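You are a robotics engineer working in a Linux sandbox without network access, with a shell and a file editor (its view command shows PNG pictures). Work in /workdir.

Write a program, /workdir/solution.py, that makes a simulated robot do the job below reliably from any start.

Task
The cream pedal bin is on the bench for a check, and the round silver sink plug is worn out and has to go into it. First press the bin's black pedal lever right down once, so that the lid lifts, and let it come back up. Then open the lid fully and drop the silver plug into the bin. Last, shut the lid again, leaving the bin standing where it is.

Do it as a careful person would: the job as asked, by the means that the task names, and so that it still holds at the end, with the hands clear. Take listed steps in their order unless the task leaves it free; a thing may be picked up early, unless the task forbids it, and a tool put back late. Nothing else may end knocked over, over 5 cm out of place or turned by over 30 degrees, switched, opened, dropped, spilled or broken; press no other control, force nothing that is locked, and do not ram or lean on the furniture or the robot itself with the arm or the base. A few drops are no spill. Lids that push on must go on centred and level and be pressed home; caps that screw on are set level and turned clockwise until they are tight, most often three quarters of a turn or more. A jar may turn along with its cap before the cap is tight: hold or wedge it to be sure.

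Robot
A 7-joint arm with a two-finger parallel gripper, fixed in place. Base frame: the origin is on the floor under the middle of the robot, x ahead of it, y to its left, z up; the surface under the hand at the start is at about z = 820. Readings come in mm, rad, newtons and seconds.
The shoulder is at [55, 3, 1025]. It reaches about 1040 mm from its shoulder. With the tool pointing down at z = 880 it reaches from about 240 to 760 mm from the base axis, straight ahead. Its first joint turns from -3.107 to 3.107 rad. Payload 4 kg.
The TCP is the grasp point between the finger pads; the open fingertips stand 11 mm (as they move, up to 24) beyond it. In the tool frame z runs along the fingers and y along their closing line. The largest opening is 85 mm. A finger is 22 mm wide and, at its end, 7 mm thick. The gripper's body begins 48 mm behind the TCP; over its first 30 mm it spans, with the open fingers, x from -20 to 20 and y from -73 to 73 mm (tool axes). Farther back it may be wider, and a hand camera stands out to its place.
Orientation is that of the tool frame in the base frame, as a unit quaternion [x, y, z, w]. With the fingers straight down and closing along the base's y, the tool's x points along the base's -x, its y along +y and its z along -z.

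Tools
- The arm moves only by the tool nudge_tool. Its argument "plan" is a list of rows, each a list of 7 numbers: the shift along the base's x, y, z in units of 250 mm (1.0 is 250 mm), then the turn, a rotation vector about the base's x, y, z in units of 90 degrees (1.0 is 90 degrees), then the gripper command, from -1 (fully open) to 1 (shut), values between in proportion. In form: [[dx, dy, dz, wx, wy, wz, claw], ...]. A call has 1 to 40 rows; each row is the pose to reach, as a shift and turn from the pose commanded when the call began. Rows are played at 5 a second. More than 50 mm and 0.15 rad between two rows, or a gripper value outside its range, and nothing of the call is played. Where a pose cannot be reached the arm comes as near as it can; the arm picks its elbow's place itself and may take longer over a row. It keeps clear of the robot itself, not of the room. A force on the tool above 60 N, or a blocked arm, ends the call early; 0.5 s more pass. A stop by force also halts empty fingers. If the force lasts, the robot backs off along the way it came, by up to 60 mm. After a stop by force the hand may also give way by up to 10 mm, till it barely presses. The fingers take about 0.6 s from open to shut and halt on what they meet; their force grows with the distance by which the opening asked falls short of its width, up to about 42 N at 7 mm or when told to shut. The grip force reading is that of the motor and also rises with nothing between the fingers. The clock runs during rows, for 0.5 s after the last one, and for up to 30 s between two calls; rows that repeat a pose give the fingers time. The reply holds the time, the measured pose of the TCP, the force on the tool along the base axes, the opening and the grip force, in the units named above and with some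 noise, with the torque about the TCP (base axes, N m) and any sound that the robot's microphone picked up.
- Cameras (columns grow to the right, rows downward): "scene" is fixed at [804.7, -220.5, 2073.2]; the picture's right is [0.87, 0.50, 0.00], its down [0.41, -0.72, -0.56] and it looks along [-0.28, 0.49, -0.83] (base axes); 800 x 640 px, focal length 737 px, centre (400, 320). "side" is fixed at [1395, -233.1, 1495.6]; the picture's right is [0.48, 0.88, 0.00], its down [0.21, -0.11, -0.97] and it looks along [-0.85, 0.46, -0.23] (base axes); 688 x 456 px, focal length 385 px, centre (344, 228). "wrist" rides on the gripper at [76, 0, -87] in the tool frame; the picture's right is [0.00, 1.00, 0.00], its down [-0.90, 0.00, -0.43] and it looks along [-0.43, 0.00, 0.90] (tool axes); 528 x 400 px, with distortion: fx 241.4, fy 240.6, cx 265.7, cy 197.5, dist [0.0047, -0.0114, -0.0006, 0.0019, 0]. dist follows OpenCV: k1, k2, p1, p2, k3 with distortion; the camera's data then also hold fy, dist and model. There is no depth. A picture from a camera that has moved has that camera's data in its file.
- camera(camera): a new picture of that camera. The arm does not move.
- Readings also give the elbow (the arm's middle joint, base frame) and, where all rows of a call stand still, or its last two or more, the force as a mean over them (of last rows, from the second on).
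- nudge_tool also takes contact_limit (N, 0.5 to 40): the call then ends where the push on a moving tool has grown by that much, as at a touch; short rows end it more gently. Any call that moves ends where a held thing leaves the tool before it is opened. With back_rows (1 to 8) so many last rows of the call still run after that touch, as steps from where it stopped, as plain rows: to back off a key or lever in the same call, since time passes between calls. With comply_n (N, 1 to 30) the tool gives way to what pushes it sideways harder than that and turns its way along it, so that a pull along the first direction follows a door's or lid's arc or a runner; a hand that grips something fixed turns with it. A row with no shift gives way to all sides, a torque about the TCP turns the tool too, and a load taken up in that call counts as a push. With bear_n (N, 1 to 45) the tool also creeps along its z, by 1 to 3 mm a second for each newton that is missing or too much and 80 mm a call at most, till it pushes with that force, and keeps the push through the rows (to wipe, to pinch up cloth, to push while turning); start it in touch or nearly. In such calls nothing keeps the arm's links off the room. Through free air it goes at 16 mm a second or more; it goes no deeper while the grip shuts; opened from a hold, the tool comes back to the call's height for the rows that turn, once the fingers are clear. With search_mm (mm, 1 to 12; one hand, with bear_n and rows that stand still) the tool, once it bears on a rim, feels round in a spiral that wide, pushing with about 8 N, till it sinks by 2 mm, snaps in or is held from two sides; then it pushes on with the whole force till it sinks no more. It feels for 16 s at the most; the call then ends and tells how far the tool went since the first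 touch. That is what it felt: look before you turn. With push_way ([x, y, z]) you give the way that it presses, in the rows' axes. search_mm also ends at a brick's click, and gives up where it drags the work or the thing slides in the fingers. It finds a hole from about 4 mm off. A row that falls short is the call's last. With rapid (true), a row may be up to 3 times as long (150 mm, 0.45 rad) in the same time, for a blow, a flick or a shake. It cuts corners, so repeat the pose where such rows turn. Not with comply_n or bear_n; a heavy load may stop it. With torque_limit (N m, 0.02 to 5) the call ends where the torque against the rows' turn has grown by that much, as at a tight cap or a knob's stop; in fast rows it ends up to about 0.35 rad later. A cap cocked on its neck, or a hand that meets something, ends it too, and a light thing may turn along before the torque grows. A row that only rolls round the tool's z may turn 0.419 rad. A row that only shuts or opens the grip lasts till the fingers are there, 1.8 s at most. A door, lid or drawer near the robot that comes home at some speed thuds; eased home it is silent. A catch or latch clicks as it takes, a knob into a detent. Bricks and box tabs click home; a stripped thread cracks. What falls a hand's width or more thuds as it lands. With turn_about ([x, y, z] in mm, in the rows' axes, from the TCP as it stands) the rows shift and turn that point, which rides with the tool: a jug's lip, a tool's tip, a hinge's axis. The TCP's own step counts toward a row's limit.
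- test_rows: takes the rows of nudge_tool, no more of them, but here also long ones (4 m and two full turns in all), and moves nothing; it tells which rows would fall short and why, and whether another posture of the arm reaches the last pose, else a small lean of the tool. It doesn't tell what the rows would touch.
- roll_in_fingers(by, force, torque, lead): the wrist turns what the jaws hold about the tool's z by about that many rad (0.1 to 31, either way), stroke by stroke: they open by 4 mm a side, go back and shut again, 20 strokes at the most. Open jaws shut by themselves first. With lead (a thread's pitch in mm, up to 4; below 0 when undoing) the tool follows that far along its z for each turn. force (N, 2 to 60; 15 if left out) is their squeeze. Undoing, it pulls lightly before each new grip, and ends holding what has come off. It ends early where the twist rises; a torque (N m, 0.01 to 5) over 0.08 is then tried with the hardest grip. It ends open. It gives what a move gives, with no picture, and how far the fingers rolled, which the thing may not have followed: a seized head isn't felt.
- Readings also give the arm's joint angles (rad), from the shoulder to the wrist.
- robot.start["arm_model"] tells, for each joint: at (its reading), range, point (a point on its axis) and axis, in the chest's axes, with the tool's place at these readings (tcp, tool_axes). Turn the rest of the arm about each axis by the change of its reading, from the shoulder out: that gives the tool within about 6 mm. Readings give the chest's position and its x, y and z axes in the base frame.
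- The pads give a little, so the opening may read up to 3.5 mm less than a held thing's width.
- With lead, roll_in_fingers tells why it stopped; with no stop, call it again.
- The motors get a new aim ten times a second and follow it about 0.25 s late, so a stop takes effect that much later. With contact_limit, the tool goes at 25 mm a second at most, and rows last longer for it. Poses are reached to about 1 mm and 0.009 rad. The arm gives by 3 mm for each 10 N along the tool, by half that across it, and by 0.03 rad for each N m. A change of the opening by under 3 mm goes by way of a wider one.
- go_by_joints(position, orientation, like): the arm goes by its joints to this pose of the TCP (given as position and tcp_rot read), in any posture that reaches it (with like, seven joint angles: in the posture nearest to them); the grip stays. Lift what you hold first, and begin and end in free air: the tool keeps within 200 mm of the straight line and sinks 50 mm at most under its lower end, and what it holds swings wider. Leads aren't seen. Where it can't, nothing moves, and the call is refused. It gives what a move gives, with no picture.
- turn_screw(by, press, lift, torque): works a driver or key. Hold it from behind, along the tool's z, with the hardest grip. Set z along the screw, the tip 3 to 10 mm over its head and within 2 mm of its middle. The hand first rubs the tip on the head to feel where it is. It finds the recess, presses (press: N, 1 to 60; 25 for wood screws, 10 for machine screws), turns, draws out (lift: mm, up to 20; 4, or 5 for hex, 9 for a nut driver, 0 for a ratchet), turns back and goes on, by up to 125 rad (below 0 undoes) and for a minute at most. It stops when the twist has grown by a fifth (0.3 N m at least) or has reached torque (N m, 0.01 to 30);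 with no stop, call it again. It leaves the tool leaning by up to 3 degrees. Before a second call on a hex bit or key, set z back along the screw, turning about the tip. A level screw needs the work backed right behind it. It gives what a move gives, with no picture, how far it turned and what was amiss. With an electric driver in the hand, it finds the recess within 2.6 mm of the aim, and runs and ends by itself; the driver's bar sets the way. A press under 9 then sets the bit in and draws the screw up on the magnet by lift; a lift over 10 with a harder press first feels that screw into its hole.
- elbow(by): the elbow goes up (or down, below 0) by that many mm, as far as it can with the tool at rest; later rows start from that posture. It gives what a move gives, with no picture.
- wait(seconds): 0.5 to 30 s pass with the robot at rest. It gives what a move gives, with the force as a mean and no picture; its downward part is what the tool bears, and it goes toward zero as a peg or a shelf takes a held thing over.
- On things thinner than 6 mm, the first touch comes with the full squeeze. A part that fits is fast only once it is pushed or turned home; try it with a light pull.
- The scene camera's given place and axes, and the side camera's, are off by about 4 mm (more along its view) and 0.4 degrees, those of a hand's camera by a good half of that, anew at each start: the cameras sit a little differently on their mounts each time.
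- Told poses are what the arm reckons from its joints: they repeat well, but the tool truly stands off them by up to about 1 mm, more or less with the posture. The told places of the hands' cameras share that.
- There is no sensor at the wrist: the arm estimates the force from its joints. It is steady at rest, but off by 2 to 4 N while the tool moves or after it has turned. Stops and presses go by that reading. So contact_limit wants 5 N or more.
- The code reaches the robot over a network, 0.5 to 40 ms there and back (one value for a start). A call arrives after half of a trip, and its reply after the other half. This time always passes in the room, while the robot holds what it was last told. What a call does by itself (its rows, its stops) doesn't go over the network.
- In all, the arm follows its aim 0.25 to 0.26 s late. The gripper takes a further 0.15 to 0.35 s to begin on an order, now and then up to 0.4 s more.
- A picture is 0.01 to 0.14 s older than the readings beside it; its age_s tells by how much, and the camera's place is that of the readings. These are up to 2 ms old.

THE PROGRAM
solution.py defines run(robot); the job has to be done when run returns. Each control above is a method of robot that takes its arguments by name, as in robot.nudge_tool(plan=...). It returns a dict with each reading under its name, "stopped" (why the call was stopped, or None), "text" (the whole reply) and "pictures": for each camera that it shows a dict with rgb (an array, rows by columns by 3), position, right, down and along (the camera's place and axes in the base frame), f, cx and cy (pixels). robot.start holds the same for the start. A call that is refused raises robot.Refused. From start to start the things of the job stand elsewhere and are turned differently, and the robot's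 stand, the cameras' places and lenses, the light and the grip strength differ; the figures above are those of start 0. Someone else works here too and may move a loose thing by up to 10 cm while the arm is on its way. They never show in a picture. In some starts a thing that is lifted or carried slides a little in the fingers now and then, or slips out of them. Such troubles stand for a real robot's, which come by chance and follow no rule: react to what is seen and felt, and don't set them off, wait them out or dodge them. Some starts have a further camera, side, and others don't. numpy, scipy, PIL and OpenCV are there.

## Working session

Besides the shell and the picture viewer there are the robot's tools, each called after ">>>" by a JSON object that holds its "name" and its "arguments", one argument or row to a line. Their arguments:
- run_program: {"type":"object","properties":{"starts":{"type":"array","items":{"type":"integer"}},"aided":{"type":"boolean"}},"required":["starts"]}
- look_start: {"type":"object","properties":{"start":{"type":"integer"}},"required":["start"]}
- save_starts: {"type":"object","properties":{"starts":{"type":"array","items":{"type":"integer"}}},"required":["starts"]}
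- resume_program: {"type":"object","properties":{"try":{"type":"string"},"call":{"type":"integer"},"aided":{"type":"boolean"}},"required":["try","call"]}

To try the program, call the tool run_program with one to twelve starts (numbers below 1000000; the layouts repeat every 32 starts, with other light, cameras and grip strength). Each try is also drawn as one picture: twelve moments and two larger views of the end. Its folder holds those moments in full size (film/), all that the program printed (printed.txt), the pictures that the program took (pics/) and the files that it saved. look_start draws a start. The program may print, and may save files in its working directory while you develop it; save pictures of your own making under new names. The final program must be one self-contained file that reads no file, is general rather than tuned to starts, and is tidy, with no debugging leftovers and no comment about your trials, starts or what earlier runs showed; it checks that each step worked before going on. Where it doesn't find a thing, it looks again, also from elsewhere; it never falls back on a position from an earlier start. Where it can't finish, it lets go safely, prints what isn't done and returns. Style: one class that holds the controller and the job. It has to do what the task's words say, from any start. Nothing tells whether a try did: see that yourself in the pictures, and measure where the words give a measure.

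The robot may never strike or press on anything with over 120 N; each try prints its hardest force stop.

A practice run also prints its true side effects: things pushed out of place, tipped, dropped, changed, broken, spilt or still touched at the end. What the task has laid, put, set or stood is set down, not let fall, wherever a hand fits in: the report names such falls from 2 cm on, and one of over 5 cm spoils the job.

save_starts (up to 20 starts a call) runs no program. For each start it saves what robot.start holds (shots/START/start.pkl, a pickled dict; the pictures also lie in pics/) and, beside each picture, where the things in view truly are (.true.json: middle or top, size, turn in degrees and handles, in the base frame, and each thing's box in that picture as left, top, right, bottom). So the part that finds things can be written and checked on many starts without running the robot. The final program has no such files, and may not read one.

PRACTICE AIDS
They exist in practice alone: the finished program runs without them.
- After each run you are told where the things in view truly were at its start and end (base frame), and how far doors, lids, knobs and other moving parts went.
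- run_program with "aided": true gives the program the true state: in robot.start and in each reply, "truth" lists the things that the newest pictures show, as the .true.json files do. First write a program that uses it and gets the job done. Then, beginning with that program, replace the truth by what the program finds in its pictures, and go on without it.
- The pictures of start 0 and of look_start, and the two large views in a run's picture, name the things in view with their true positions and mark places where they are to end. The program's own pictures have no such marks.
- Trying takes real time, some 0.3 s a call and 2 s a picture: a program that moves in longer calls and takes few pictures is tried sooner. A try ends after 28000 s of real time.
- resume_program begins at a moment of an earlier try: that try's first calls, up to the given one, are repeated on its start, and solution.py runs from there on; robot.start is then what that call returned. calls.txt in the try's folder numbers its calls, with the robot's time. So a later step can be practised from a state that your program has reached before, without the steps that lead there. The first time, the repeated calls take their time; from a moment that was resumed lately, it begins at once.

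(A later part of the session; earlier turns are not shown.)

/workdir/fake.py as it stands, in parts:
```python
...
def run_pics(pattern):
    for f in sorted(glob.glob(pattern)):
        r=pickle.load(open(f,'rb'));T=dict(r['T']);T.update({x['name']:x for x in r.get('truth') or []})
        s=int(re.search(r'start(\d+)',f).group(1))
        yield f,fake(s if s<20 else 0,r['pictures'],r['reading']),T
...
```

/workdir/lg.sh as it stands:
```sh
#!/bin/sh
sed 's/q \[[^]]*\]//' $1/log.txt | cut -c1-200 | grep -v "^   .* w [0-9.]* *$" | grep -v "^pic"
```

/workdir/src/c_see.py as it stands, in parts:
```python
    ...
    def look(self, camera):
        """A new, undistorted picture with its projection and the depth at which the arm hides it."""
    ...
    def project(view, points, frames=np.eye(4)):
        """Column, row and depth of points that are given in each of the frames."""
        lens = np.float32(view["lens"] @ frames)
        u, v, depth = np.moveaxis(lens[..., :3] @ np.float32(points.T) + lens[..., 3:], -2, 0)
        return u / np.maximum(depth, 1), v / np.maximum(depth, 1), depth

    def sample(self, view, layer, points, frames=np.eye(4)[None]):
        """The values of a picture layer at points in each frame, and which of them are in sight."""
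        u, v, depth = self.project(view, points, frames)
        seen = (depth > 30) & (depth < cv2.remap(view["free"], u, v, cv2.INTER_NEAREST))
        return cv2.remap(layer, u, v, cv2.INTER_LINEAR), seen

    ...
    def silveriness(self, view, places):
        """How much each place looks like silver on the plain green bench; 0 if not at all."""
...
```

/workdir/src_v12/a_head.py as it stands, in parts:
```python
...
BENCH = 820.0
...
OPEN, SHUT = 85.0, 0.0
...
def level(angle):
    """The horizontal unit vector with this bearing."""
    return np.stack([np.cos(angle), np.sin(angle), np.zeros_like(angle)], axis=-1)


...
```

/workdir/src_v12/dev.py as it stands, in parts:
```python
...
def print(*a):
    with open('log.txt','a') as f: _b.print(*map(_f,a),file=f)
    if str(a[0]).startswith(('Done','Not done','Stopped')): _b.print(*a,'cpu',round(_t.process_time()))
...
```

```bash
cd /workdir; for s in 36 34; do echo == $s; sh lg.sh runs/013_start$s | grep -v ^route | cut -c1-130; done; for s in 51 45; do echo == $s; sh lg.sh runs/013_start$s | grep -v "^route\|match_plug" | cut -c1-130 | head -14; done
```

```text
== 36
   1.1 [371.8, 32.1, 1129.5] F [0.06, 0.01, 0.08] w 85.3    [-0.0, [451.0, 250.0, 833.0], [792.0, 55.0, 992.0]] 
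find_bin ev 412 len 810 share 0.71 [793.5, 57.9, 1.0, 186.2, 0.0]
match_plug ev 80 len 259 share 0.51 [454.8, 254.3, 0.0, 0.0, 0.0] True
match_plug ev 89 len 192 share 0.66 [445.8, 241.8, 0.0, 0.0, 187.1] True
match_plug ev 60 len 206 share 0.49 [443.3, 237.8, 0.0, 81.7, 168.3] True
match_plug ev 61 len 207 share 0.49 [441.8, 238.3, 0.0, 47.4, 168.3] True
   7.8 [442.3, 53.1, 1070.7] F [-2.6, 0.2, -1.3] w 85.3    [-0.0, [451.0, 250.0, 833.0], [792.0, 55.0, 992.0]] 
   9.0 [484.1, 43.4, 1039.3] F [-3.1, -0.2, 0.3] w 85.3    [-0.0, [451.0, 250.0, 833.0], [792.0, 55.0, 992.0]] 
   10.5 [584.7, 35.8, 991.5] F [-3.4, -0.8, 0.0] w 85.3    [-0.0, [451.0, 250.0, 833.0], [792.0, 55.0, 992.0]] 
choice 66 [1.17 1.22]
   11.6 [584.5, 35.6, 991.8] F [-3.81, -1.05, -0.74] w 85.3    [-0.0, [451.0, 250.0, 833.0], [792.0, 55.0, 992.0]] 
check_bin ev 341 len 649 share 0.73 [792.5, 56.9, 2.0, 186.4, 0.0]
   14.6 [584.5, 35.6, 991.7] F [-3.99, -0.9, -1.19] w 0.0    [-0.0, [451.0, 250.0, 833.0], [792.0, 55.0, 992.0]] 
   17.4 [630.4, 38.9, 901.6] F [-4.12, -0.58, -1.24] w 0.0    [-0.0, [451.0, 250.0, 833.0], [792.0, 55.0, 992.0]] 
   21.5 [631.5, 38.6, 860.7] F [0.55, -1.86, 7.2] w 0.0   click [68.2, [451.0, 250.0, 833.0], [792.0, 55.0, 992.0]] 
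   22.6 [631.4, 38.6, 860.6] F [-1.36, -1.2, 11.72] w 0.0    [68.2, [451.0, 250.0, 833.0], [792.0, 55.0, 992.0]] 
   23.7 [631.4, 38.6, 860.5] F [-2.83, -1.94, 17.13] w 0.0    [68.2, [451.0, 250.0, 833.0], [792.0, 55.0, 992.0]] 
tread -0.18226621431949752
see_lid scene 377 ev 856 len 2095 share 0.61 [792.5, 67.9, 0.0, 185.8, 68.1]
   29.1 [630.2, 39.0, 883.2] F [-4.0, -0.67, 9.8] w 0.0    [14.5, [451.0, 250.0, 833.0], [792.0, 55.0, 992.0]] 
   34.8 [630.1, 38.9, 888.8] F [-3.9, -1.1, 11.5] w 0.0    [2.1, [451.0, 250.0, 833.0], [792.0, 55.0, 992.0]] 
   40.6 [630.4, 38.8, 889.8] F [-0.92, 0.23, 5.78] w 0.0    [-0.0, [451.0, 250.0, 833.0], [792.0, 55.0, 992.0]] 
   42.5 [583.2, 33.2, 991.0] F [-2.08, 0.32, 1.3] w 0.0    [-0.0, [451.0, 250.0, 833.0], [792.0, 55.0, 992.0]] 
see_lid scene 439 ev 954 len 2217 share 0.63 [792.1, 65.6, -3.5, 185.5, 1.0]
   45.7 [583.3, 33.2, 990.9] F [-1.62, 0.93, 0.78] w 85.3    [-0.0, [451.0, 250.0, 833.0], [792.0, 55.0, 992.0]] 
   49.0 [478.5, 9.6, 1076.7] F [0.1, 1.0, 1.3] w 85.3    [-0.0, [451.0, 250.0, 833.0], [792.0, 55.0, 992.0]] 
   52.8 [530.1, 26.6, 1339.7] F [-0.5, -0.6, 1.0] w 85.3    [-0.0, [451.0, 250.0, 833.0], [792.0, 55.0, 992.0]] 
   54.6 [610.5, 36.0, 1293.2] F [1.0, -0.2, 2.6] w 85.3    [-0.0, [451.0, 250.0, 833.0], [792.0, 55.0, 992.0]] 
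choice 882 [1.9  1.92]
   55.7 [610.4, 36.0, 1293.3] F [1.6, -0.78, 2.39] w 85.3    [-0.0, [451.0, 250.0, 833.0], [792.0, 55.0, 992.0]] 
check_bin ev 1014 len 1855 share 0.75 [793.5, 54.9, 3.0, 186.2, 0.0]
   58.7 [651.0, 39.3, 1207.2] F [0.02, 0.12, 0.2] w 85.3    [-0.0, [451.0, 250.0, 833.0], [792.0, 55.0, 992.0]] 
   60.9 [676.0, 41.7, 1189.5] F [0.94, -3.07, -0.5] w 85.3    [-0.0, [451.0, 250.0, 833.0], [792.0, 55.0, 992.0]] 
   62.2 [675.6, 41.5, 1201.7] F [0.74, -2.45, -0.42] w 85.3    [-0.0, [451.0, 250.0, 833.0], [792.0, 55.0, 992.0]] 
   69.5 [891.8, 65.1, 1472.8] F [-1.0, -2.16, -0.54] w 85.3    [87.0, [451.0, 250.0, 833.0], [792.0, 55.0, 992.0]] 
   70.6 [891.6, 65.3, 1473.0] F [-1.16, -1.91, -0.74] w 85.3    [87.0, [451.0, 250.0, 833.0], [792.0, 55.0, 992.0]] 
   72.5 [812.2, 56.6, 1468.1] F [-1.23, -2.72, -3.14] w 85.3    [87.0, [451.0, 250.0, 833.0], [792.0, 55.0, 992.0]] 
   73.6 [812.3, 56.4, 1467.9] F [-1.03, -2.8, -2.4] w 85.3    [87.0, [451.0, 250.0, 833.0], [792.0, 55.0, 992.0]] 
see_lid wrist 195 ev 203 len 309 share 0.86 [794.4, 55.1, -1.0, 186.0, 87.2]
see_lid scene 316 ev 954 len 2211 share 0.63 [792.4, 67.6, -0.9, 186.0, 86.4]
   78.0 [751.7, 54.4, 1559.0] F [-2.6, -4.1, -1.5] w 85.3    [87.0, [451.0, 250.0, 833.0], [792.0, 55.0, 992.0]] 
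   79.2 [805.6, 67.0, 1552.5] F [-1.0, -4.4, -1.3] w 85.3    [87.0, [451.0, 250.0, 833.0], [792.0, 55.0, 992.0]] 
   80.5 [853.3, 61.5, 1467.7] F [-1.7, -3.7, -1.3] w 85.3    [87.0, [451.0, 250.0, 833.0], [792.0, 55.0, 992.0]] 
choice 602 [0.46 0.53]
   81.6 [853.1, 61.4, 1467.8] F [-1.41, -3.52, -1.22] w 85.3    [87.0, [451.0, 250.0, 833.0], [792.0, 55.0, 992.0]] 
check_bin ev 124 len 202 share 0.81 [796.9, 53.6, -0.5, 187.1, 86.4]
   83.4 [853.2, 61.4, 1467.7] F [-1.53, -3.42, -1.1] w 85.3    [87.0, [451.0, 250.0, 833.0], [792.0, 55.0, 992.0]] 
find_bin ev 122 len 202 share 0.80 [797.5, 53.4, -0.5, 187.1, 86.4]
   90.0 [721.4, 35.9, 1416.4] F [1.5, -2.1, -0.3] w 85.3    [87.0, [451.0, 250.0, 833.0], [792.0, 55.0, 992.0]] 
   92.1 [576.0, -6.8, 1307.9] F [2.3, -1.5, 0.7] w 85.3    [87.0, [451.0, 250.0, 833.0], [792.0, 55.0, 992.0]] 
   93.7 [520.1, -0.2, 1250.0] F [5.1, -2.8, 1.5] w 85.3    [87.0, [451.0, 250.0, 833.0], [792.0, 55.0, 992.0]] 
   94.7 [520.2, -0.3, 1249.9] F [4.61, -2.01, 1.74] w 85.3    [87.0, [451.0, 250.0, 833.0], [792.0, 55.0, 992.0]] 
find_bin ev 622 len 1264 share 0.69 [792.0, 56.4, 2.0, 186.2, 86.4]
   102.7 [661.7, 21.0, 1379.2] F [3.6, -3.5, 2.3] w 85.3    [87.0, [451.0, 250.0, 833.0], [792.0, 55.0, 992.0]] 
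   104.5 [738.4, 51.5, 1436.6] F [0.8, -4.3, -0.9] w 85.3    [87.0, [451.0, 250.0, 833.0], [792.0, 55.0, 992.0]] 
   106.7 [852.3, 63.1, 1468.0] F [-1.7, -3.1, -1.1] w 85.3    [87.0, [451.0, 250.0, 833.0], [792.0, 55.0, 992.0]] 
choice 602 [0.64 0.67]
   107.7 [852.1, 62.9, 1468.1] F [-1.94, -3.08, -0.79] w 85.3    [87.0, [451.0, 250.0, 833.0], [792.0, 55.0, 992.0]] 
check_bin ev 120 len 202 share 0.79 [799.0, 53.4, -1.0, 186.7, 86.4]
   109.6 [852.1, 62.9, 1468.1] F [-1.36, -2.91, -0.81] w 85.3    [87.0, [451.0, 250.0, 833.0], [792.0, 55.0, 992.0]] 
find_bin ev 122 len 202 share 0.80 [797.0, 53.4, -0.5, 186.9, 86.4]
   116.1 [728.7, 48.2, 1426.4] F [1.0, -2.3, -0.3] w 85.3    [87.0, [451.0, 250.0, 833.0], [792.0, 55.0, 992.0]] 
   118.5 [610.7, 28.2, 1295.7] F [3.6, -1.6, 0.8] w 85.3    [87.0, [451.0, 250.0, 833.0], [792.0, 55.0, 992.0]] 
   120.1 [519.6, -0.7, 1249.6] F [5.4, -1.3, 2.3] w 85.3    [87.0, [451.0, 250.0, 833.0], [792.0, 55.0, 992.0]] 
   121.1 [519.7, -0.4, 1249.7] F [4.98, -1.35, 2.11] w 85.3    [87.0, [451.0, 250.0, 833.0], [792.0, 55.0, 992.0]] 
find_bin ev 620 len 1264 share 0.69 [792.0, 56.4, 1.5, 186.2, 86.4]
   129.6 [660.7, 21.6, 1377.6] F [4.2, -2.3, 0.0] w 85.3    [87.0, [451.0, 250.0, 833.0], [792.0, 55.0, 992.0]] 
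   131.5 [738.2, 52.7, 1436.1] F [1.1, -1.6, 0.1] w 85.3    [87.0, [451.0, 250.0, 833.0], [792.0, 55.0, 992.0]] 
   133.7 [852.5, 63.4, 1467.7] F [-0.6, -2.6, -1.4] w 85.3    [87.0, [451.0, 250.0, 833.0], [792.0, 55.0, 992.0]] 
choice 602 [0.64 0.67]
   134.7 [852.0, 63.2, 1468.1] F [-0.62, -2.95, -2.04] w 85.3    [87.0, [451.0, 250.0, 833.0], [792.0, 55.0, 992.0]] 
check_bin ev 123 len 202 share 0.80 [798.5, 52.9, -0.5, 187.1, 86.4]
   136.6 [852.1, 63.2, 1467.9] F [-0.47, -3.26, -2.02] w 85.3    [87.0, [451.0, 250.0, 833.0], [792.0, 55.0, 992.0]] 
find_bin ev 118 len 202 share 0.78 [798.0, 53.4, -0.5, 186.9, 86.4]
   142.7 [729.2, 49.0, 1426.5] F [-0.4, -2.3, 0.6] w 85.3    [87.0, [451.0, 250.0, 833.0], [792.0, 55.0, 992.0]] 
   145.1 [610.6, 28.9, 1296.0] F [4.5, -2.3, 1.3] w 85.3    [87.0, [451.0, 250.0, 833.0], [792.0, 55.0, 992.0]] 
   146.7 [519.8, -0.3, 1249.9] F [4.0, -0.9, 2.0] w 85.3    [87.0, [451.0, 250.0, 833.0], [792.0, 55.0, 992.0]] 
   147.7 [519.9, -0.3, 1249.9] F [4.27, -0.88, 1.94] w 85.3    [87.0, [451.0, 250.0, 833.0], [792.0, 55.0, 992.0]] 
find_bin ev 628 len 1264 share 0.70 [792.0, 56.4, 1.5, 186.2, 86.4]
   156.7 [660.7, 21.9, 1378.3] F [4.3, -1.8, -0.1] w 85.3    [87.0, [451.0, 250.0, 833.0], [792.0, 55.0, 992.0]] 
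   158.5 [738.5, 51.7, 1436.9] F [2.8, -2.7, 1.1] w 85.3    [87.0, [451.0, 250.0, 833.0], [792.0, 55.0, 992.0]] 
   160.7 [852.4, 63.1, 1467.6] F [-1.6, -3.9, -0.5] w 85.3    [87.0, [451.0, 250.0, 833.0], [792.0, 55.0, 992.0]] 
choice 602 [0.64 0.67]
   161.8 [852.2, 63.2, 1467.4] F [-1.61, -2.82, -0.48] w 85.3    [87.0, [451.0, 250.0, 833.0], [792.0, 55.0, 992.0]] 
check_bin ev 121 len 202 share 0.80 [798.5, 53.9, -1.0, 186.7, 86.4]
   163.6 [852.2, 63.2, 1467.3] F [-1.17, -2.79, -0.68] w 85.3    [87.0, [451.0, 250.0, 833.0], [792.0, 55.0, 992.0]] 
find_bin ev 123 len 202 share 0.80 [797.5, 52.9, -0.5, 187.4, 86.4]
   171.0 [721.3, 35.7, 1416.8] F [1.1, -3.9, 0.8] w 85.3    [87.0, [451.0, 250.0, 833.0], [792.0, 55.0, 992.0]] 
   173.1 [576.2, -7.4, 1308.5] F [1.5, -2.2, -0.4] w 85.3    [87.0, [451.0, 250.0, 833.0], [792.0, 55.0, 992.0]] 
   174.6 [519.5, -0.2, 1250.0] F [3.8, -1.6, 1.4] w 85.3    [87.0, [451.0, 250.0, 833.0], [792.0, 55.0, 992.0]] 
   175.7 [519.6, -0.3, 1249.9] F [4.93, -1.33, 1.22] w 85.3    [87.0, [451.0, 250.0, 833.0], [792.0, 55.0, 992.0]] 
find_bin ev 623 len 1264 share 0.70 [792.0, 56.4, 2.0, 186.2, 86.4]
Stopped: the bin cannot be made out from near by.
   184.8 [578.9, 5.9, 1275.8] F [2.8, -0.9, 1.0] w 85.3    [87.0, [451.0, 250.0, 833.0], [792.0, 55.0, 992.0]] 
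   187.4 [705.1, 56.1, 1327.6] F [1.5, 0.6, 1.5] w 85.3    [87.0, [451.0, 250.0, 833.0], [792.0, 55.0, 992.0]] 
   189.8 [815.0, 137.9, 1381.4] F [-3.0, -0.7, -0.4] w 85.3    [87.0, [451.0, 250.0, 833.0], [792.0, 55.0, 992.0]] 
choice 2976 [3.57 3.58]
   190.9 [814.8, 137.4, 1381.8] F [-2.71, -1.21, -0.08] w 85.3    [87.0, [451.0, 250.0, 833.0], [792.0, 55.0, 992.0]] 
check_bin ev 344 len 800 share 0.63 [796.5, 55.4, -1.0, 185.8, 86.4]
   193.4 [861.9, 130.9, 1371.4] F [-2.24, -0.3, -0.16] w 85.3    [87.0, [451.0, 250.0, 833.0], [792.0, 55.0, 992.0]] 
   196.2 [905.3, 124.1, 1360.3] F [-0.24, -0.43, -0.13] w 85.3    [87.0, [451.0, 250.0, 833.0], [792.0, 55.0, 992.0]] 
   197.3 [902.4, 124.2, 1361.5] F [-0.32, -0.33, 0.26] w 85.3    [87.0, [451.0, 250.0, 833.0], [792.0, 55.0, 992.0]] 
   203.8 [655.2, 48.0, 1239.5] F [0.51, -1.55, -1.39] w 85.3    [5.8, [451.0, 250.0, 833.0], [792.0, 55.0, 992.0]] 
   208.9 [649.1, 47.2, 1200.3] F [0.77, -0.19, 1.46] w 85.3    [-0.0, [451.0, 250.0, 833.0], [792.0, 55.0, 992.0]] 
   210.7 [587.2, 97.2, 1206.8] F [-0.1, -0.23, 0.4] w 85.3    [-0.0, [451.0, 250.0, 833.0], [792.0, 55.0, 992.0]] 
   211.7 [587.3, 97.3, 1206.7] F [0.2, -0.74, 0.55] w 85.3    [-0.0, [451.0, 250.0, 833.0], [792.0, 55.0, 992.0]] 
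see_lid wrist 280 ev 359 len 647 share 0.75 [793.6, 52.7, -0.5, 187.4, 0.1]
see_lid scene 428 ev 961 len 2206 share 0.64 [792.2, 65.4, -3.5, 185.5, 0.8]
   214.5 [548.1, 105.2, 1327.3] F [0.73, 0.48, 0.39] w 85.3    [-0.0, [451.0, 250.0, 833.0], [792.0, 55.0, 992.0]] 
Not done: open the lid, drop the plug into the bin.
== 34
   1.2 [486.8, -111.4, 1129.8] F [-0.13, -0.18, -0.09] w 85.2    [-0.0, [526.0, 352.0, 833.0], [646.0, 97.0, 992.0]] 
find_bin ev 613 len 1066 share 0.79 [642.1, 96.5, 4.0, 520.8, 0.0]
   7.4 [279.3, -39.3, 1082.3] F [-0.1, 1.5, 3.2] w 85.2    [-0.0, [526.0, 352.0, 833.0], [646.0, 97.0, 992.0]] 
   12.5 [291.9, 100.9, 1076.0] F [3.5, 3.1, 7.8] w 85.2    [-0.0, [526.0, 352.0, 833.0], [646.0, 97.0, 992.0]] 
   19.0 [456.6, 187.7, 991.1] F [0.9, 1.0, 3.7] w 85.2    [-0.0, [526.0, 352.0, 833.0], [646.0, 97.0, 992.0]] 
choice 78 [1.42 1.45]
   20.1 [457.1, 188.3, 991.4] F [0.85, 1.0, 3.74] w 85.2    [-0.0, [526.0, 352.0, 833.0], [646.0, 97.0, 992.0]] 
check_bin ev 466 len 877 share 0.73 [641.1, 102.0, 0.0, 521.3, 0.0]
   23.2 [456.9, 188.0, 991.7] F [0.92, 0.84, 3.8] w 0.0    [-0.0, [526.0, 352.0, 833.0], [646.0, 97.0, 992.0]] 
   25.9 [489.8, 158.2, 902.4] F [0.66, 2.0, 3.56] w 0.0    [-0.0, [526.0, 352.0, 833.0], [646.0, 97.0, 992.0]] 
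   30.1 [490.3, 158.4, 860.4] F [0.67, -2.66, 8.52] w 0.0   click [68.2, [526.0, 352.0, 833.0], [646.0, 97.0, 992.0]] 
   31.2 [490.3, 158.4, 860.3] F [-1.43, -2.21, 14.59] w 0.0    [68.2, [526.0, 352.0, 833.0], [646.0, 97.0, 992.0]] 
   32.3 [490.2, 158.4, 860.2] F [-2.84, -2.62, 20.42] w 0.0    [68.3, [526.0, 352.0, 833.0], [646.0, 97.0, 992.0]] 
   33.5 [490.2, 158.5, 860.2] F [-4.27, -2.99, 26.54] w 0.0    [68.3, [526.0, 352.0, 833.0], [646.0, 97.0, 992.0]] 
tread -0.48226621431945205
see_lid scene 250 ev 809 len 1876 share 0.63 [645.0, 103.7, 9.1, 520.8, 67.0]
   39.4 [489.0, 159.1, 882.3] F [-5.38, -0.14, 9.17] w 0.0    [17.5, [526.0, 352.0, 833.0], [646.0, 97.0, 992.0]] 
   45.1 [489.1, 159.0, 887.9] F [-6.2, -0.3, 9.9] w 0.0    [5.1, [526.0, 352.0, 833.0], [646.0, 97.0, 992.0]] 
   50.8 [489.3, 159.1, 890.0] F [-3.52, -0.18, 3.39] w 0.0   thud [-0.0, [526.0, 352.0, 833.0], [646.0, 97.0, 992.0]] 
   52.8 [454.7, 191.5, 991.5] F [-2.53, 0.63, -0.49] w 0.0    [-0.0, [526.0, 352.0, 833.0], [646.0, 97.0, 992.0]] 
see_lid scene 503 ev 768 len 1454 share 0.73 [646.6, 102.3, 5.6, 521.3, 0.6]
   56.0 [454.7, 191.5, 991.2] F [-2.22, 0.52, -1.11] w 85.2    [-0.0, [526.0, 352.0, 833.0], [646.0, 97.0, 992.0]] 
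   59.0 [390.3, 273.1, 1054.1] F [-1.2, -0.3, -1.0] w 85.2    [-0.0, [526.0, 352.0, 833.0], [646.0, 97.0, 992.0]] 
   65.4 [358.1, 257.3, 1278.1] F [-1.7, 1.4, -1.1] w 85.2    [-0.0, [526.0, 352.0, 833.0], [646.0, 97.0, 992.0]] 
   66.8 [460.8, 140.7, 1291.7] F [-1.6, 2.0, 0.2] w 85.2    [-0.0, [526.0, 352.0, 833.0], [646.0, 97.0, 992.0]] 
choice 980 [2.1  2.18]
   67.9 [460.8, 140.8, 1291.6] F [-2.09, 2.03, 0.23] w 85.2    [-0.0, [526.0, 352.0, 833.0], [646.0, 97.0, 992.0]] 
check_bin ev 963 len 1796 share 0.74 [641.6, 103.5, 2.5, 521.3, 0.0]
   70.9 [502.1, 143.6, 1206.0] F [-1.59, 0.71, -0.43] w 85.2    [-0.0, [526.0, 352.0, 833.0], [646.0, 97.0, 992.0]] 
   73.0 [526.4, 147.1, 1189.1] F [1.49, -0.66, 0.96] w 85.2    [-0.0, [526.0, 352.0, 833.0], [646.0, 97.0, 992.0]] 
   74.4 [526.5, 146.6, 1200.4] F [0.89, 0.7, 0.3] w 85.2    [-0.0, [526.0, 352.0, 833.0], [646.0, 97.0, 992.0]] 
   81.7 [748.7, 63.3, 1474.9] F [0.81, 2.38, 2.46] w 85.2    [85.6, [526.0, 352.0, 833.0], [646.0, 97.0, 992.0]] 
   82.8 [748.8, 63.4, 1474.6] F [0.74, 2.6, 1.87] w 85.2    [85.6, [526.0, 352.0, 833.0], [646.0, 97.0, 992.0]] 
   84.8 [675.9, 86.9, 1495.9] F [2.02, 2.94, 1.02] w 85.2    [85.6, [526.0, 352.0, 833.0], [646.0, 97.0, 992.0]] 
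   85.8 [676.0, 86.8, 1495.8] F [2.26, 3.11, 0.99] w 85.2    [85.6, [526.0, 352.0, 833.0], [646.0, 97.0, 992.0]] 
see_lid wrist 248 ev 269 len 497 share 0.74 [643.3, 101.0, -1.5, 521.5, 85.8]
see_lid scene 145 ev 922 len 2096 share 0.64 [646.8, 102.7, 6.7, 520.4, 85.3]
   92.4 [623.5, 94.9, 1568.2] F [0.8, 1.1, 0.2] w 85.2    [85.6, [526.0, 352.0, 833.0], [646.0, 97.0, 992.0]] 
   94.3 [647.8, 92.5, 1575.9] F [0.4, 0.4, 0.1] w 85.2    [85.6, [526.0, 352.0, 833.0], [646.0, 97.0, 992.0]] 
   95.4 [711.4, 77.5, 1495.8] F [1.9, 1.7, 1.0] w 85.2    [85.6, [526.0, 352.0, 833.0], [646.0, 97.0, 992.0]] 
choice 588 [0.25 0.27]
   96.5 [711.3, 77.6, 1495.8] F [2.34, 1.79, 1.2] w 85.2    [85.6, [526.0, 352.0, 833.0], [646.0, 97.0, 992.0]] 
check_bin ev 151 len 261 share 0.78 [643.8, 100.5, -2.0, 521.8, 85.8]
   98.8 [705.8, 80.2, 1480.1] F [1.43, 1.57, 2.37] w 85.2    [85.6, [526.0, 352.0, 833.0], [646.0, 97.0, 992.0]] 
   101.0 [732.9, 71.9, 1473.2] F [0.67, -0.58, -1.26] w 85.2    [85.6, [526.0, 352.0, 833.0], [646.0, 97.0, 992.0]] 
   102.3 [744.2, 67.3, 1474.0] F [0.28, -0.4, -1.51] w 85.2    [85.6, [526.0, 352.0, 833.0], [646.0, 97.0, 992.0]] 
   105.4 [749.9, 65.9, 1474.5] F [-1.34, -0.3, -2.4] w 85.2    [86.0, [526.0, 352.0, 833.0], [646.0, 97.0, 992.0]] 
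   109.6 [778.0, 56.5, 1473.9] F [0.35, -0.33, -1.5] w 85.2    [94.0, [526.0, 352.0, 833.0], [646.0, 97.0, 992.0]] 
   111.5 [704.5, 80.8, 1492.9] F [-0.28, 0.49, -0.25] w 85.2    [94.0, [526.0, 352.0, 833.0], [646.0, 97.0, 992.0]] 
   112.5 [704.6, 80.6, 1492.9] F [-0.38, 0.43, -0.95] w 85.2    [94.0, [526.0, 352.0, 833.0], [646.0, 97.0, 992.0]] 
see_lid wrist 197 ev 216 len 369 share 0.78 [643.4, 99.2, 0.5, 522.0, 94.1]
see_lid scene 113 ev 925 len 2098 share 0.64 [646.3, 102.7, 7.5, 520.6, 93.1]
   114.9 [704.5, 80.6, 1493.0] F [-0.15, 0.63, -0.95] w 85.2    [94.0, [526.0, 352.0, 833.0], [646.0, 97.0, 992.0]] 
   117.7 [582.0, 57.8, 1513.7] F [0.4, 0.2, -1.5] w 85.2    [94.0, [526.0, 352.0, 833.0], [646.0, 97.0, 992.0]] 
   119.7 [580.3, 34.4, 1444.4] F [-1.0, -0.9, -1.2] w 85.2    [94.0, [526.0, 352.0, 833.0], [646.0, 97.0, 992.0]] 
   121.7 [520.0, -0.1, 1329.9] F [-0.1, -2.1, -1.1] w 85.2    [94.0, [526.0, 352.0, 833.0], [646.0, 97.0, 992.0]] 
   122.7 [520.3, -0.4, 1329.8] F [0.31, -2.64, -1.29] w 85.2    [94.0, [526.0, 352.0, 833.0], [646.0, 97.0, 992.0]] 
   125.5 [491.1, 143.7, 1294.1] F [-1.2, -3.1, 0.5] w 85.2    [94.0, [526.0, 352.0, 833.0], [646.0, 97.0, 992.0]] 
   127.0 [429.3, 268.1, 1268.3] F [-0.5, -1.0, -1.9] w 85.2    [94.0, [526.0, 352.0, 833.0], [646.0, 97.0, 992.0]] 
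   128.5 [355.7, 352.9, 1249.5] F [-0.6, -2.2, -1.4] w 85.2    [94.0, [526.0, 352.0, 833.0], [646.0, 97.0, 992.0]] 
   129.5 [356.1, 352.7, 1249.5] F [-0.72, -2.19, -1.45] w 85.2    [94.0, [526.0, 352.0, 833.0], [646.0, 97.0, 992.0]] 
   133.4 [474.5, 130.7, 1313.4] F [-1.4, -2.8, 0.1] w 85.2    [94.0, [526.0, 352.0, 833.0], [646.0, 97.0, 992.0]] 
   135.3 [467.5, -81.3, 1266.7] F [-0.5, -2.0, -0.6] w 85.2    [94.0, [526.0, 352.0, 833.0], [646.0, 97.0, 992.0]] 
   137.4 [355.5, -352.5, 1250.4] F [0.1, -1.3, -0.5] w 85.2    [94.0, [526.0, 352.0, 833.0], [646.0, 97.0, 992.0]] 
   138.5 [355.4, -352.4, 1250.1] F [0.47, -0.97, -0.68] w 85.2    [94.0, [526.0, 352.0, 833.0], [646.0, 97.0, 992.0]] 
   143.7 [252.3, -403.4, 1205.4] F [-0.1, -2.9, 1.5] w 85.2    [94.0, [526.0, 352.0, 833.0], [646.0, 97.0, 992.0]] 
   148.5 [98.4, -441.6, 1201.7] F [0.7, -1.8, -2.0] w 85.2    [94.0, [526.0, 352.0, 833.0], [646.0, 97.0, 992.0]] 
   152.0 [-19.6, -453.2, 1249.9] F [-1.2, -1.4, -3.2] w 85.2    [94.0, [526.0, 352.0, 833.0], [646.0, 97.0, 992.0]] 
   153.1 [-19.6, -453.3, 1249.8] F [-1.48, -1.42, -3.32] w 85.2    [94.0, [526.0, 352.0, 833.0], [646.0, 97.0, 992.0]] 
   156.3 [178.9, -338.4, 1151.5] F [-1.8, -4.0, 0.2] w 85.2    [94.0, [526.0, 352.0, 833.0], [646.0, 97.0, 992.0]] 
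   158.2 [235.6, -150.4, 1142.6] F [-0.2, -3.2, 0.9] w 85.2    [94.0, [526.0, 352.0, 833.0], [646.0, 97.0, 992.0]] 
   161.6 [258.3, 31.2, 1123.9] F [-0.1, -2.4, 0.7] w 85.2    [94.0, [526.0, 352.0, 833.0], [646.0, 97.0, 992.0]] 
   164.5 [296.7, 286.7, 1108.0] F [-0.4, -0.9, 0.6] w 85.2    [94.0, [526.0, 352.0, 833.0], [646.0, 97.0, 992.0]] 
   167.4 [-33.9, 532.0, 1249.5] F [0.4, -3.2, -2.8] w 85.2    [94.0, [526.0, 352.0, 833.0], [646.0, 97.0, 992.0]] 
   168.5 [-33.9, 531.6, 1250.4] F [0.09, -3.22, -2.64] w 85.2    [94.0, [526.0, 352.0, 833.0], [646.0, 97.0, 992.0]] 
   171.4 [96.9, 554.4, 1222.4] F [-0.8, -2.7, -2.9] w 85.2    [94.0, [526.0, 352.0, 833.0], [646.0, 97.0, 992.0]] 
   172.8 [173.9, 538.9, 1223.2] F [-0.2, -2.1, -3.7] w 85.2    [94.0, [526.0, 352.0, 833.0], [646.0, 97.0, 992.0]] 
   174.4 [251.6, 526.1, 1249.8] F [-0.4, -3.8, -3.3] w 85.2    [94.0, [526.0, 352.0, 833.0], [646.0, 97.0, 992.0]] 
   175.5 [251.5, 526.3, 1249.8] F [-0.24, -4.08, -2.65] w 85.2    [94.0, [526.0, 352.0, 833.0], [646.0, 97.0, 992.0]] 
   178.5 [426.7, 405.1, 1268.3] F [-0.3, -4.0, -3.1] w 85.2    [94.0, [526.0, 352.0, 833.0], [646.0, 97.0, 992.0]] 
   180.2 [543.4, 258.2, 1298.4] F [0.2, -2.6, -0.8] w 85.2    [94.0, [526.0, 352.0, 833.0], [646.0, 97.0, 992.0]] 
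   182.1 [620.0, -0.1, 1330.1] F [0.1, -1.9, -2.4] w 85.2    [94.0, [526.0, 352.0, 833.0], [646.0, 97.0, 992.0]] 
   183.2 [620.0, -0.1, 1330.0] F [0.69, -1.96, -2.1] w 85.2    [94.0, [526.0, 352.0, 833.0], [646.0, 97.0, 992.0]] 
   186.2 [581.0, -101.8, 1312.8] F [-0.8, -1.4, -1.8] w 85.2    [94.0, [526.0, 352.0, 833.0], [646.0, 97.0, 992.0]] 
   188.7 [467.2, -378.0, 1290.4] F [-0.5, -0.7, -0.3] w 85.2    [94.0, [526.0, 352.0, 833.0], [646.0, 97.0, 992.0]] 
   190.6 [251.6, -525.8, 1249.9] F [-0.3, -1.2, -0.8] w 85.2    [94.0, [526.0, 352.0, 833.0], [646.0, 97.0, 992.0]] 
   191.7 [252.4, -525.7, 1250.1] F [-0.04, -1.06, -0.48] w 85.2    [94.0, [526.0, 352.0, 833.0], [646.0, 97.0, 992.0]] 
   196.2 [96.7, -593.5, 1244.9] F [-1.1, -1.5, -1.6] w 85.2    [94.0, [526.0, 352.0, 833.0], [646.0, 97.0, 992.0]] 
   198.4 [20.9, -651.8, 1249.1] F [-2.4, -2.2, -2.1] w 85.2    [94.0, [526.0, 352.0, 833.0], [646.0, 97.0, 992.0]] 
   200.6 [-61.1, -690.0, 1249.6] F [0.2, -0.7, -2.3] w 85.2    [94.0, [526.0, 352.0, 833.0], [646.0, 97.0, 992.0]] 
   201.7 [-61.2, -689.7, 1250.2] F [0.12, -0.81, -2.2] w 85.2    [94.0, [526.0, 352.0, 833.0], [646.0, 97.0, 992.0]] 
   204.0 [96.4, -692.2, 1253.5] F [-0.6, -1.5, -0.8] w 85.2    [94.0, [526.0, 352.0, 833.0], [646.0, 97.0, 992.0]] 
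   206.2 [264.0, -661.7, 1254.5] F [0.0, -0.9, -0.9] w 85.2    [94.0, [526.0, 352.0, 833.0], [646.0, 97.0, 992.0]] 
   207.5 [409.9, -606.1, 1250.2] F [-0.1, -1.0, -0.8] w 85.2    [94.0, [526.0, 352.0, 833.0], [646.0, 97.0, 992.0]] 
   208.6 [409.3, -606.4, 1249.6] F [-0.36, -1.23, 0.13] w 85.2    [94.0, [526.0, 352.0, 833.0], [646.0, 97.0, 992.0]] 
   211.0 [531.0, -508.2, 1253.3] F [-0.1, -0.3, -1.0] w 85.2    [94.0, [526.0, 352.0, 833.0], [646.0, 97.0, 992.0]] 
   212.5 [640.8, -375.6, 1256.1] F [0.5, -2.2, 0.9] w 85.2    [94.0, [526.0, 352.0, 833.0], [646.0, 97.0, 992.0]] 
   214.6 [717.0, -239.5, 1249.8] F [0.6, -1.6, -1.0] w 85.2    [94.0, [526.0, 352.0, 833.0], [646.0, 97.0, 992.0]] 
   215.6 [717.0, -239.6, 1249.8] F [0.67, -1.55, -0.92] w 85.2    [94.0, [526.0, 352.0, 833.0], [646.0, 97.0, 992.0]] 
   218.9 [600.4, -128.7, 1321.1] F [0.2, -0.8, -0.4] w 85.2    [94.0, [526.0, 352.0, 833.0], [646.0, 97.0, 992.0]] 
   221.0 [595.9, 122.1, 1397.7] F [-0.3, -1.1, 0.1] w 85.2    [94.0, [526.0, 352.0, 833.0], [646.0, 97.0, 992.0]] 
   222.7 [718.5, 238.7, 1249.6] F [-0.6, -0.6, -2.2] w 85.2    [94.0, [526.0, 352.0, 833.0], [646.0, 97.0, 992.0]] 
   223.8 [718.5, 238.7, 1249.5] F [-0.53, -0.5, -2.09] w 85.2    [94.0, [526.0, 352.0, 833.0], [646.0, 97.0, 992.0]] 
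match_plug ev 35 len 206 share 0.37 [526.2, 355.6, 0.0, 0.0, 0.0] True
   226.1 [630.2, 425.2, 1266.5] F [0.3, -2.5, -2.5] w 85.2    [94.0, [526.0, 352.0, 833.0], [646.0, 97.0, 992.0]] 
   227.8 [450.7, 575.8, 1244.1] F [1.0, -2.1, -0.8] w 85.2    [94.0, [526.0, 352.0, 833.0], [646.0, 97.0, 992.0]] 
   228.8 [410.4, 605.4, 1249.3] F [-0.7, -1.6, -1.3] w 85.2    [94.0, [526.0, 352.0, 833.0], [646.0, 97.0, 992.0]] 
   229.8 [410.7, 605.2, 1249.5] F [-0.76, -1.97, -1.7] w 85.2    [94.0, [526.0, 352.0, 833.0], [646.0, 97.0, 992.0]] 
   232.1 [260.6, 660.4, 1251.6] F [-1.1, -2.9, -1.7] w 85.2    [94.0, [526.0, 352.0, 833.0], [646.0, 97.0, 992.0]] 
   233.3 [88.1, 690.4, 1253.8] F [-0.2, -2.4, -1.8] w 85.2    [94.0, [526.0, 352.0, 833.0], [646.0, 97.0, 992.0]] 
   235.2 [-61.3, 689.0, 1249.8] F [-1.0, -4.3, -3.7] w 85.2    [94.0, [526.0, 352.0, 833.0], [646.0, 97.0, 992.0]] 
   236.3 [-61.7, 689.7, 1249.8] F [-0.62, -3.64, -4.09] w 85.2    [94.0, [526.0, 352.0, 833.0], [646.0, 97.0, 992.0]] 
   237.9 [-61.7, 689.6, 1249.9] F [-0.36, -3.19, -4.54] w 85.2    [94.0, [526.0, 352.0, 833.0], [646.0, 97.0, 992.0]] 
inside 0 0
   240.6 [305.2, 550.6, 1279.3] F [-0.9, -2.7, -2.5] w 85.2    [94.0, [526.0, 352.0, 833.0], [646.0, 97.0, 992.0]] 
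   242.6 [498.8, 312.8, 1335.9] F [2.3, -1.6, 1.1] w 85.2    [94.0, [526.0, 352.0, 833.0], [646.0, 97.0, 992.0]] 
   244.4 [632.9, 98.7, 1261.5] F [0.9, -1.7, 0.6] w 85.2    [94.0, [526.0, 352.0, 833.0], [646.0, 97.0, 992.0]] 
   245.5 [632.8, 98.6, 1261.7] F [1.07, -1.59, 0.17] w 85.2    [94.0, [526.0, 352.0, 833.0], [646.0, 97.0, 992.0]] 
inside 2348 [array([0.08, 0.2 , 0.22, 0.28]), np.int64(240)]
Stopped: the plug is not seen within reach, nor in the bin.
   250.1 [602.0, 115.1, 1309.2] F [1.3, -1.6, -1.8] w 85.2    [94.0, [526.0, 352.0, 833.0], [646.0, 97.0, 992.0]] 
   252.9 [561.2, 133.8, 1357.9] F [0.2, -1.8, -0.6] w 85.2    [94.0, [526.0, 352.0, 833.0], [646.0, 97.0, 992.0]] 
   255.2 [703.8, 80.8, 1439.8] F [-0.6, -1.2, -0.6] w 85.2    [94.0, [526.0, 352.0, 833.0], [646.0, 97.0, 992.0]] 
choice 2970 [3.31 3.35]
   256.3 [704.5, 81.0, 1439.9] F [-0.44, -0.83, -0.33] w 85.2    [94.0, [526.0, 352.0, 833.0], [646.0, 97.0, 992.0]] 
check_bin ev 409 len 797 share 0.71 [645.9, 101.7, 0.0, 520.8, 94.0]
   258.6 [743.5, 67.2, 1420.1] F [-0.19, -0.39, -0.78] w 85.2    [94.0, [526.0, 352.0, 833.0], [646.0, 97.0, 992.0]] 
   261.4 [782.0, 53.7, 1400.4] F [1.27, -1.54, -0.14] w 85.2    [94.0, [526.0, 352.0, 833.0], [646.0, 97.0, 992.0]] 
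   263.1 [756.7, 62.0, 1402.0] F [0.86, 1.22, -0.4] w 85.2    [90.8, [526.0, 352.0, 833.0], [646.0, 97.0, 992.0]] 
   269.2 [514.7, 151.9, 1239.9] F [0.17, 0.65, 2.46] w 85.2    [5.6, [526.0, 352.0, 833.0], [646.0, 97.0, 992.0]] 
   274.4 [508.6, 153.4, 1200.5] F [0.49, 0.41, 3.09] w 85.2    [-0.0, [526.0, 352.0, 833.0], [646.0, 97.0, 992.0]] 
   276.3 [474.0, 225.1, 1207.3] F [0.7, 2.04, 1.67] w 85.2    [-0.0, [526.0, 352.0, 833.0], [646.0, 97.0, 992.0]] 
   277.4 [474.0, 225.1, 1207.3] F [1.15, 1.38, 1.28] w 85.2    [-0.0, [526.0, 352.0, 833.0], [646.0, 97.0, 992.0]] 
see_lid wrist 121 ev 204 len 660 share 0.52 [648.1, 95.9, -4.0, 518.8, 0.3]
see_lid scene 472 ev 920 len 1779 share 0.72 [648.1, 101.5, 4.0, 520.6, 0.7]
   280.4 [441.9, 248.8, 1327.4] F [0.52, 0.39, 2.67] w 85.2    [-0.0, [526.0, 352.0, 833.0], [646.0, 97.0, 992.0]] 
Not done: drop the plug into the bin.
== 51
   1.1 [488.6, 89.3, 1129.1] F [-0.07, 0.11, 0.13] w 85.1    [-0.0, [810.0, 240.0, 833.0], [733.0, -331.0, 992.0]] 
find_bin ev 263 len 493 share 0.73 [730.1, -330.0, 0.0, 498.2, 0.0]
   6.8 [358.1, 92.4, 1236.2] F [0.2, -1.0, 0.4] w 85.1    [-0.0, [810.0, 240.0, 833.0], [733.0, -331.0, 992.0]] 
   15.2 [417.9, -22.8, 1378.7] F [-1.6, -4.8, 0.5] w 85.1    [-0.0, [810.0, 240.0, 833.0], [733.0, -331.0, 992.0]] 
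   16.9 [520.4, 0.1, 1330.0] F [-1.7, -3.9, 1.3] w 85.1    [-0.0, [810.0, 240.0, 833.0], [733.0, -331.0, 992.0]] 
   18.0 [520.0, 0.1, 1329.7] F [-1.91, -4.31, 1.28] w 85.1    [-0.0, [810.0, 240.0, 833.0], [733.0, -331.0, 992.0]] 
find_bin ev 819 len 1496 share 0.76 [735.1, -329.0, 3.5, 498.5, 0.0]
   25.2 [540.5, -34.9, 1186.7] F [-0.8, -3.1, 0.6] w 85.1    [-0.0, [810.0, 240.0, 833.0], [733.0, -331.0, 992.0]] 
   27.8 [540.5, -54.5, 1101.4] F [-0.4, -2.4, 1.1] w 85.1    [-0.0, [810.0, 240.0, 833.0], [733.0, -331.0, 992.0]] 
   30.6 [577.6, -189.9, 990.7] F [0.1, -1.2, -0.7] w 85.1    [-0.0, [810.0, 240.0, 833.0], [733.0, -331.0, 992.0]] 
choice 66 [1.22 1.22]
   31.7 [577.5, -189.3, 991.6] F [-0.06, -1.51, -0.45] w 85.1    [-0.0, [810.0, 240.0, 833.0], [733.0, -331.0, 992.0]] 
check_bin ev 370 len 659 share 0.76 [729.1, -328.5, -1.0, 498.2, 0.0]
   35.0 [577.5, -189.3, 991.5] F [0.07, -1.58, -0.44] w 0.0    [-0.0, [810.0, 240.0, 833.0], [733.0, -331.0, 992.0]] 
== 45
   1.1 [373.5, -14.2, 1129.4] F [-0.08, -0.28, 0.36] w 85.3    [-0.0, [137.0, 509.0, 833.0], [480.0, 583.0, 992.0]] 
find_bin ev 110 len 208 share 0.73 [1065.0, -135.0, -0.5, 174.2, 0.0]
   7.3 [353.3, -21.2, 1208.9] F [-1.4, -1.2, -0.1] w 85.3    [-0.0, [137.0, 509.0, 833.0], [480.0, 583.0, 992.0]] 
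   15.4 [455.1, -4.7, 1398.0] F [-2.0, 1.2, 5.4] w 85.3    [-0.0, [137.0, 509.0, 833.0], [480.0, 583.0, 992.0]] 
   17.2 [520.3, -0.6, 1329.7] F [-2.6, 1.2, 5.5] w 85.3    [-0.0, [137.0, 509.0, 833.0], [480.0, 583.0, 992.0]] 
   18.2 [519.7, 0.2, 1330.2] F [-2.73, 3.24, 6.09] w 85.3    [-0.0, [137.0, 509.0, 833.0], [480.0, 583.0, 992.0]] 
find_bin ev 393 len 783 share 0.70 [478.5, 585.0, 0.5, 203.8, 0.0]
   27.0 [368.1, 203.8, 1180.3] F [-2.8, -0.6, 6.8] w 85.3    [-0.0, [137.0, 509.0, 833.0], [480.0, 583.0, 992.0]] 
   31.1 [231.3, 364.1, 1072.2] F [-2.1, -3.1, 1.6] w 85.3    [-0.0, [137.0, 509.0, 833.0], [480.0, 583.0, 992.0]] 
   33.9 [285.9, 500.3, 991.1] F [-0.6, -2.7, -0.8] w 85.3    [-0.0, [137.0, 509.0, 833.0], [480.0, 583.0, 992.0]] 
choice 66 [1.23 1.24]
   34.9 [286.0, 500.1, 991.4] F [-1.08, -2.85, -0.73] w 85.3    [-0.0, [137.0, 509.0, 833.0], [480.0, 583.0, 992.0]] 
check_bin ev 276 len 652 share 0.62 [483.5, 581.5, 0.0, 554.3, 0.0]
   38.3 [166.2, 611.0, 1039.2] F [-0.6, -0.7, -0.8] w 85.3    [-0.0, [137.0, 509.0, 833.0], [480.0, 583.0, 992.0]] 
```

View /workdir/runs/013_start34/film.png

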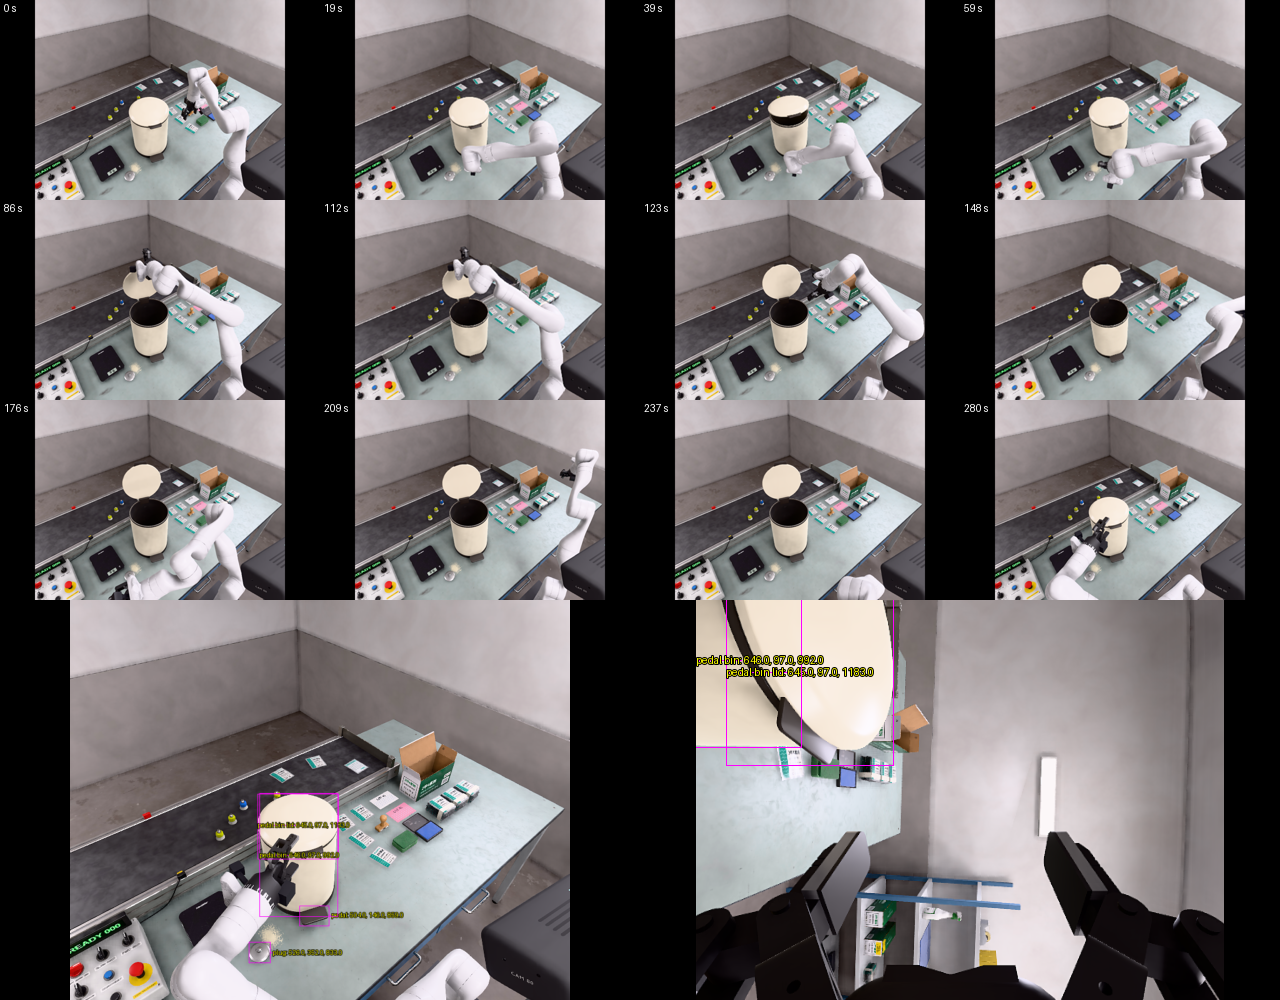

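```bash
cd /workdir && sed -i 's/ grep -v "^   .\* w \[0-9.\]\* \*\$"/ grep -v "^   .* w [0-9.]* *\\(\\[.*\\)\\?$"/' lg.sh && cat lg.sh && cat > t9.py <<'E'
from fake import *
ims=[]
for f,j,T in run_pics(sys.argv[1]):
    cam=f.split('_')[-2] if 'views' in f else 'wrist';j.opening=OPEN
    v=j.look(cam);p=np.array(T['plug']['centre']);p[2]=BENCH+10
    u,w,d=[x[0] for x in j.project(v,p[None])]
    if d<30 or not(0<u<v['rgb'].shape[1] and 0<w<v['rgb'].shape[0]): continue
    ring=level(np.linspace(0,2*np.pi,16,endpoint=False))
    c,seen=j.sample(v,np.log(v['rgb']+.05),np.vstack([18*ring,56*ring])+p);c=c[0]
    disc,g=np.median(c[:16],0),np.median(c[16:],0)
    print(f[-22:],'seen',seen.mean(),'disc %.2f r %.2f b %.2f'%(disc[1],disc[0]-disc[1],disc[2]-disc[1]),'ground %.2f r %.2f b %.2f'%(g[1],g[0]-g[1],g[2]-g[1]),'uneven',(abs(c[16:]-g).max(1)>.2).mean(),'%.4f'%j.silveriness(v,p[None])[0])
    im=np.uint8(np.clip(v['rgb'][...,::-1]*125,0,255)).copy();cv2.circle(im,(int(u),int(w)),30,(0,0,255));ims.append(im)
ims=ims[:6]
while len(ims)%3: ims.append(0*ims[0])
cv2.imwrite('v/a.png',np.vstack([np.hstack(ims[i:i+3]) for i in range(0,len(ims),3)]))
E
python t9.py 'runs/013_start34/p*wrist_views.pkl'
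```

```text
#!/bin/sh
sed 's/q \[[^]]*\]//' $1/log.txt | cut -c1-200 | grep -v "^   .* w [0-9.]* *\(\[.*\)\?$" | grep -v "^pic"
34/p14_wrist_views.pkl seen 0.875 disc 0.23 r 0.05 b -0.01 ground 0.01 r 0.05 b 0.01 uneven 0.875 0.0000
34/p16_wrist_views.pkl seen 1.0 disc 0.36 r 0.01 b 0.04 ground 0.45 r -0.08 b -0.00 uneven 0.3125 0.0082
34/p22_wrist_views.pkl seen 0.0 disc -2.47 r 0.29 b 0.23 ground -1.86 r 0.20 b 0.16 uneven 1.0 0.0000
34/p24_wrist_views.pkl seen 0.0 disc -1.15 r 0.09 b 0.09 ground -1.06 r 0.06 b 0.09 uneven 0.5 0.0000
34/p26_wrist_views.pkl seen 0.0 disc -1.32 r 0.13 b 0.06 ground -1.35 r 0.15 b 0.08 uneven 0.4375 -0.0000
34/p36_wrist_views.pkl seen 0.8125 disc 0.85 r -0.05 b 0.03 ground 0.65 r -0.08 b -0.00 uneven 0.3125 0.0042
34/p38_wrist_views.pkl seen 0.15625 disc -1.28 r 0.06 b 0.12 ground -0.79 r 0.03 b 0.05 uneven 1.0 0.0000
```

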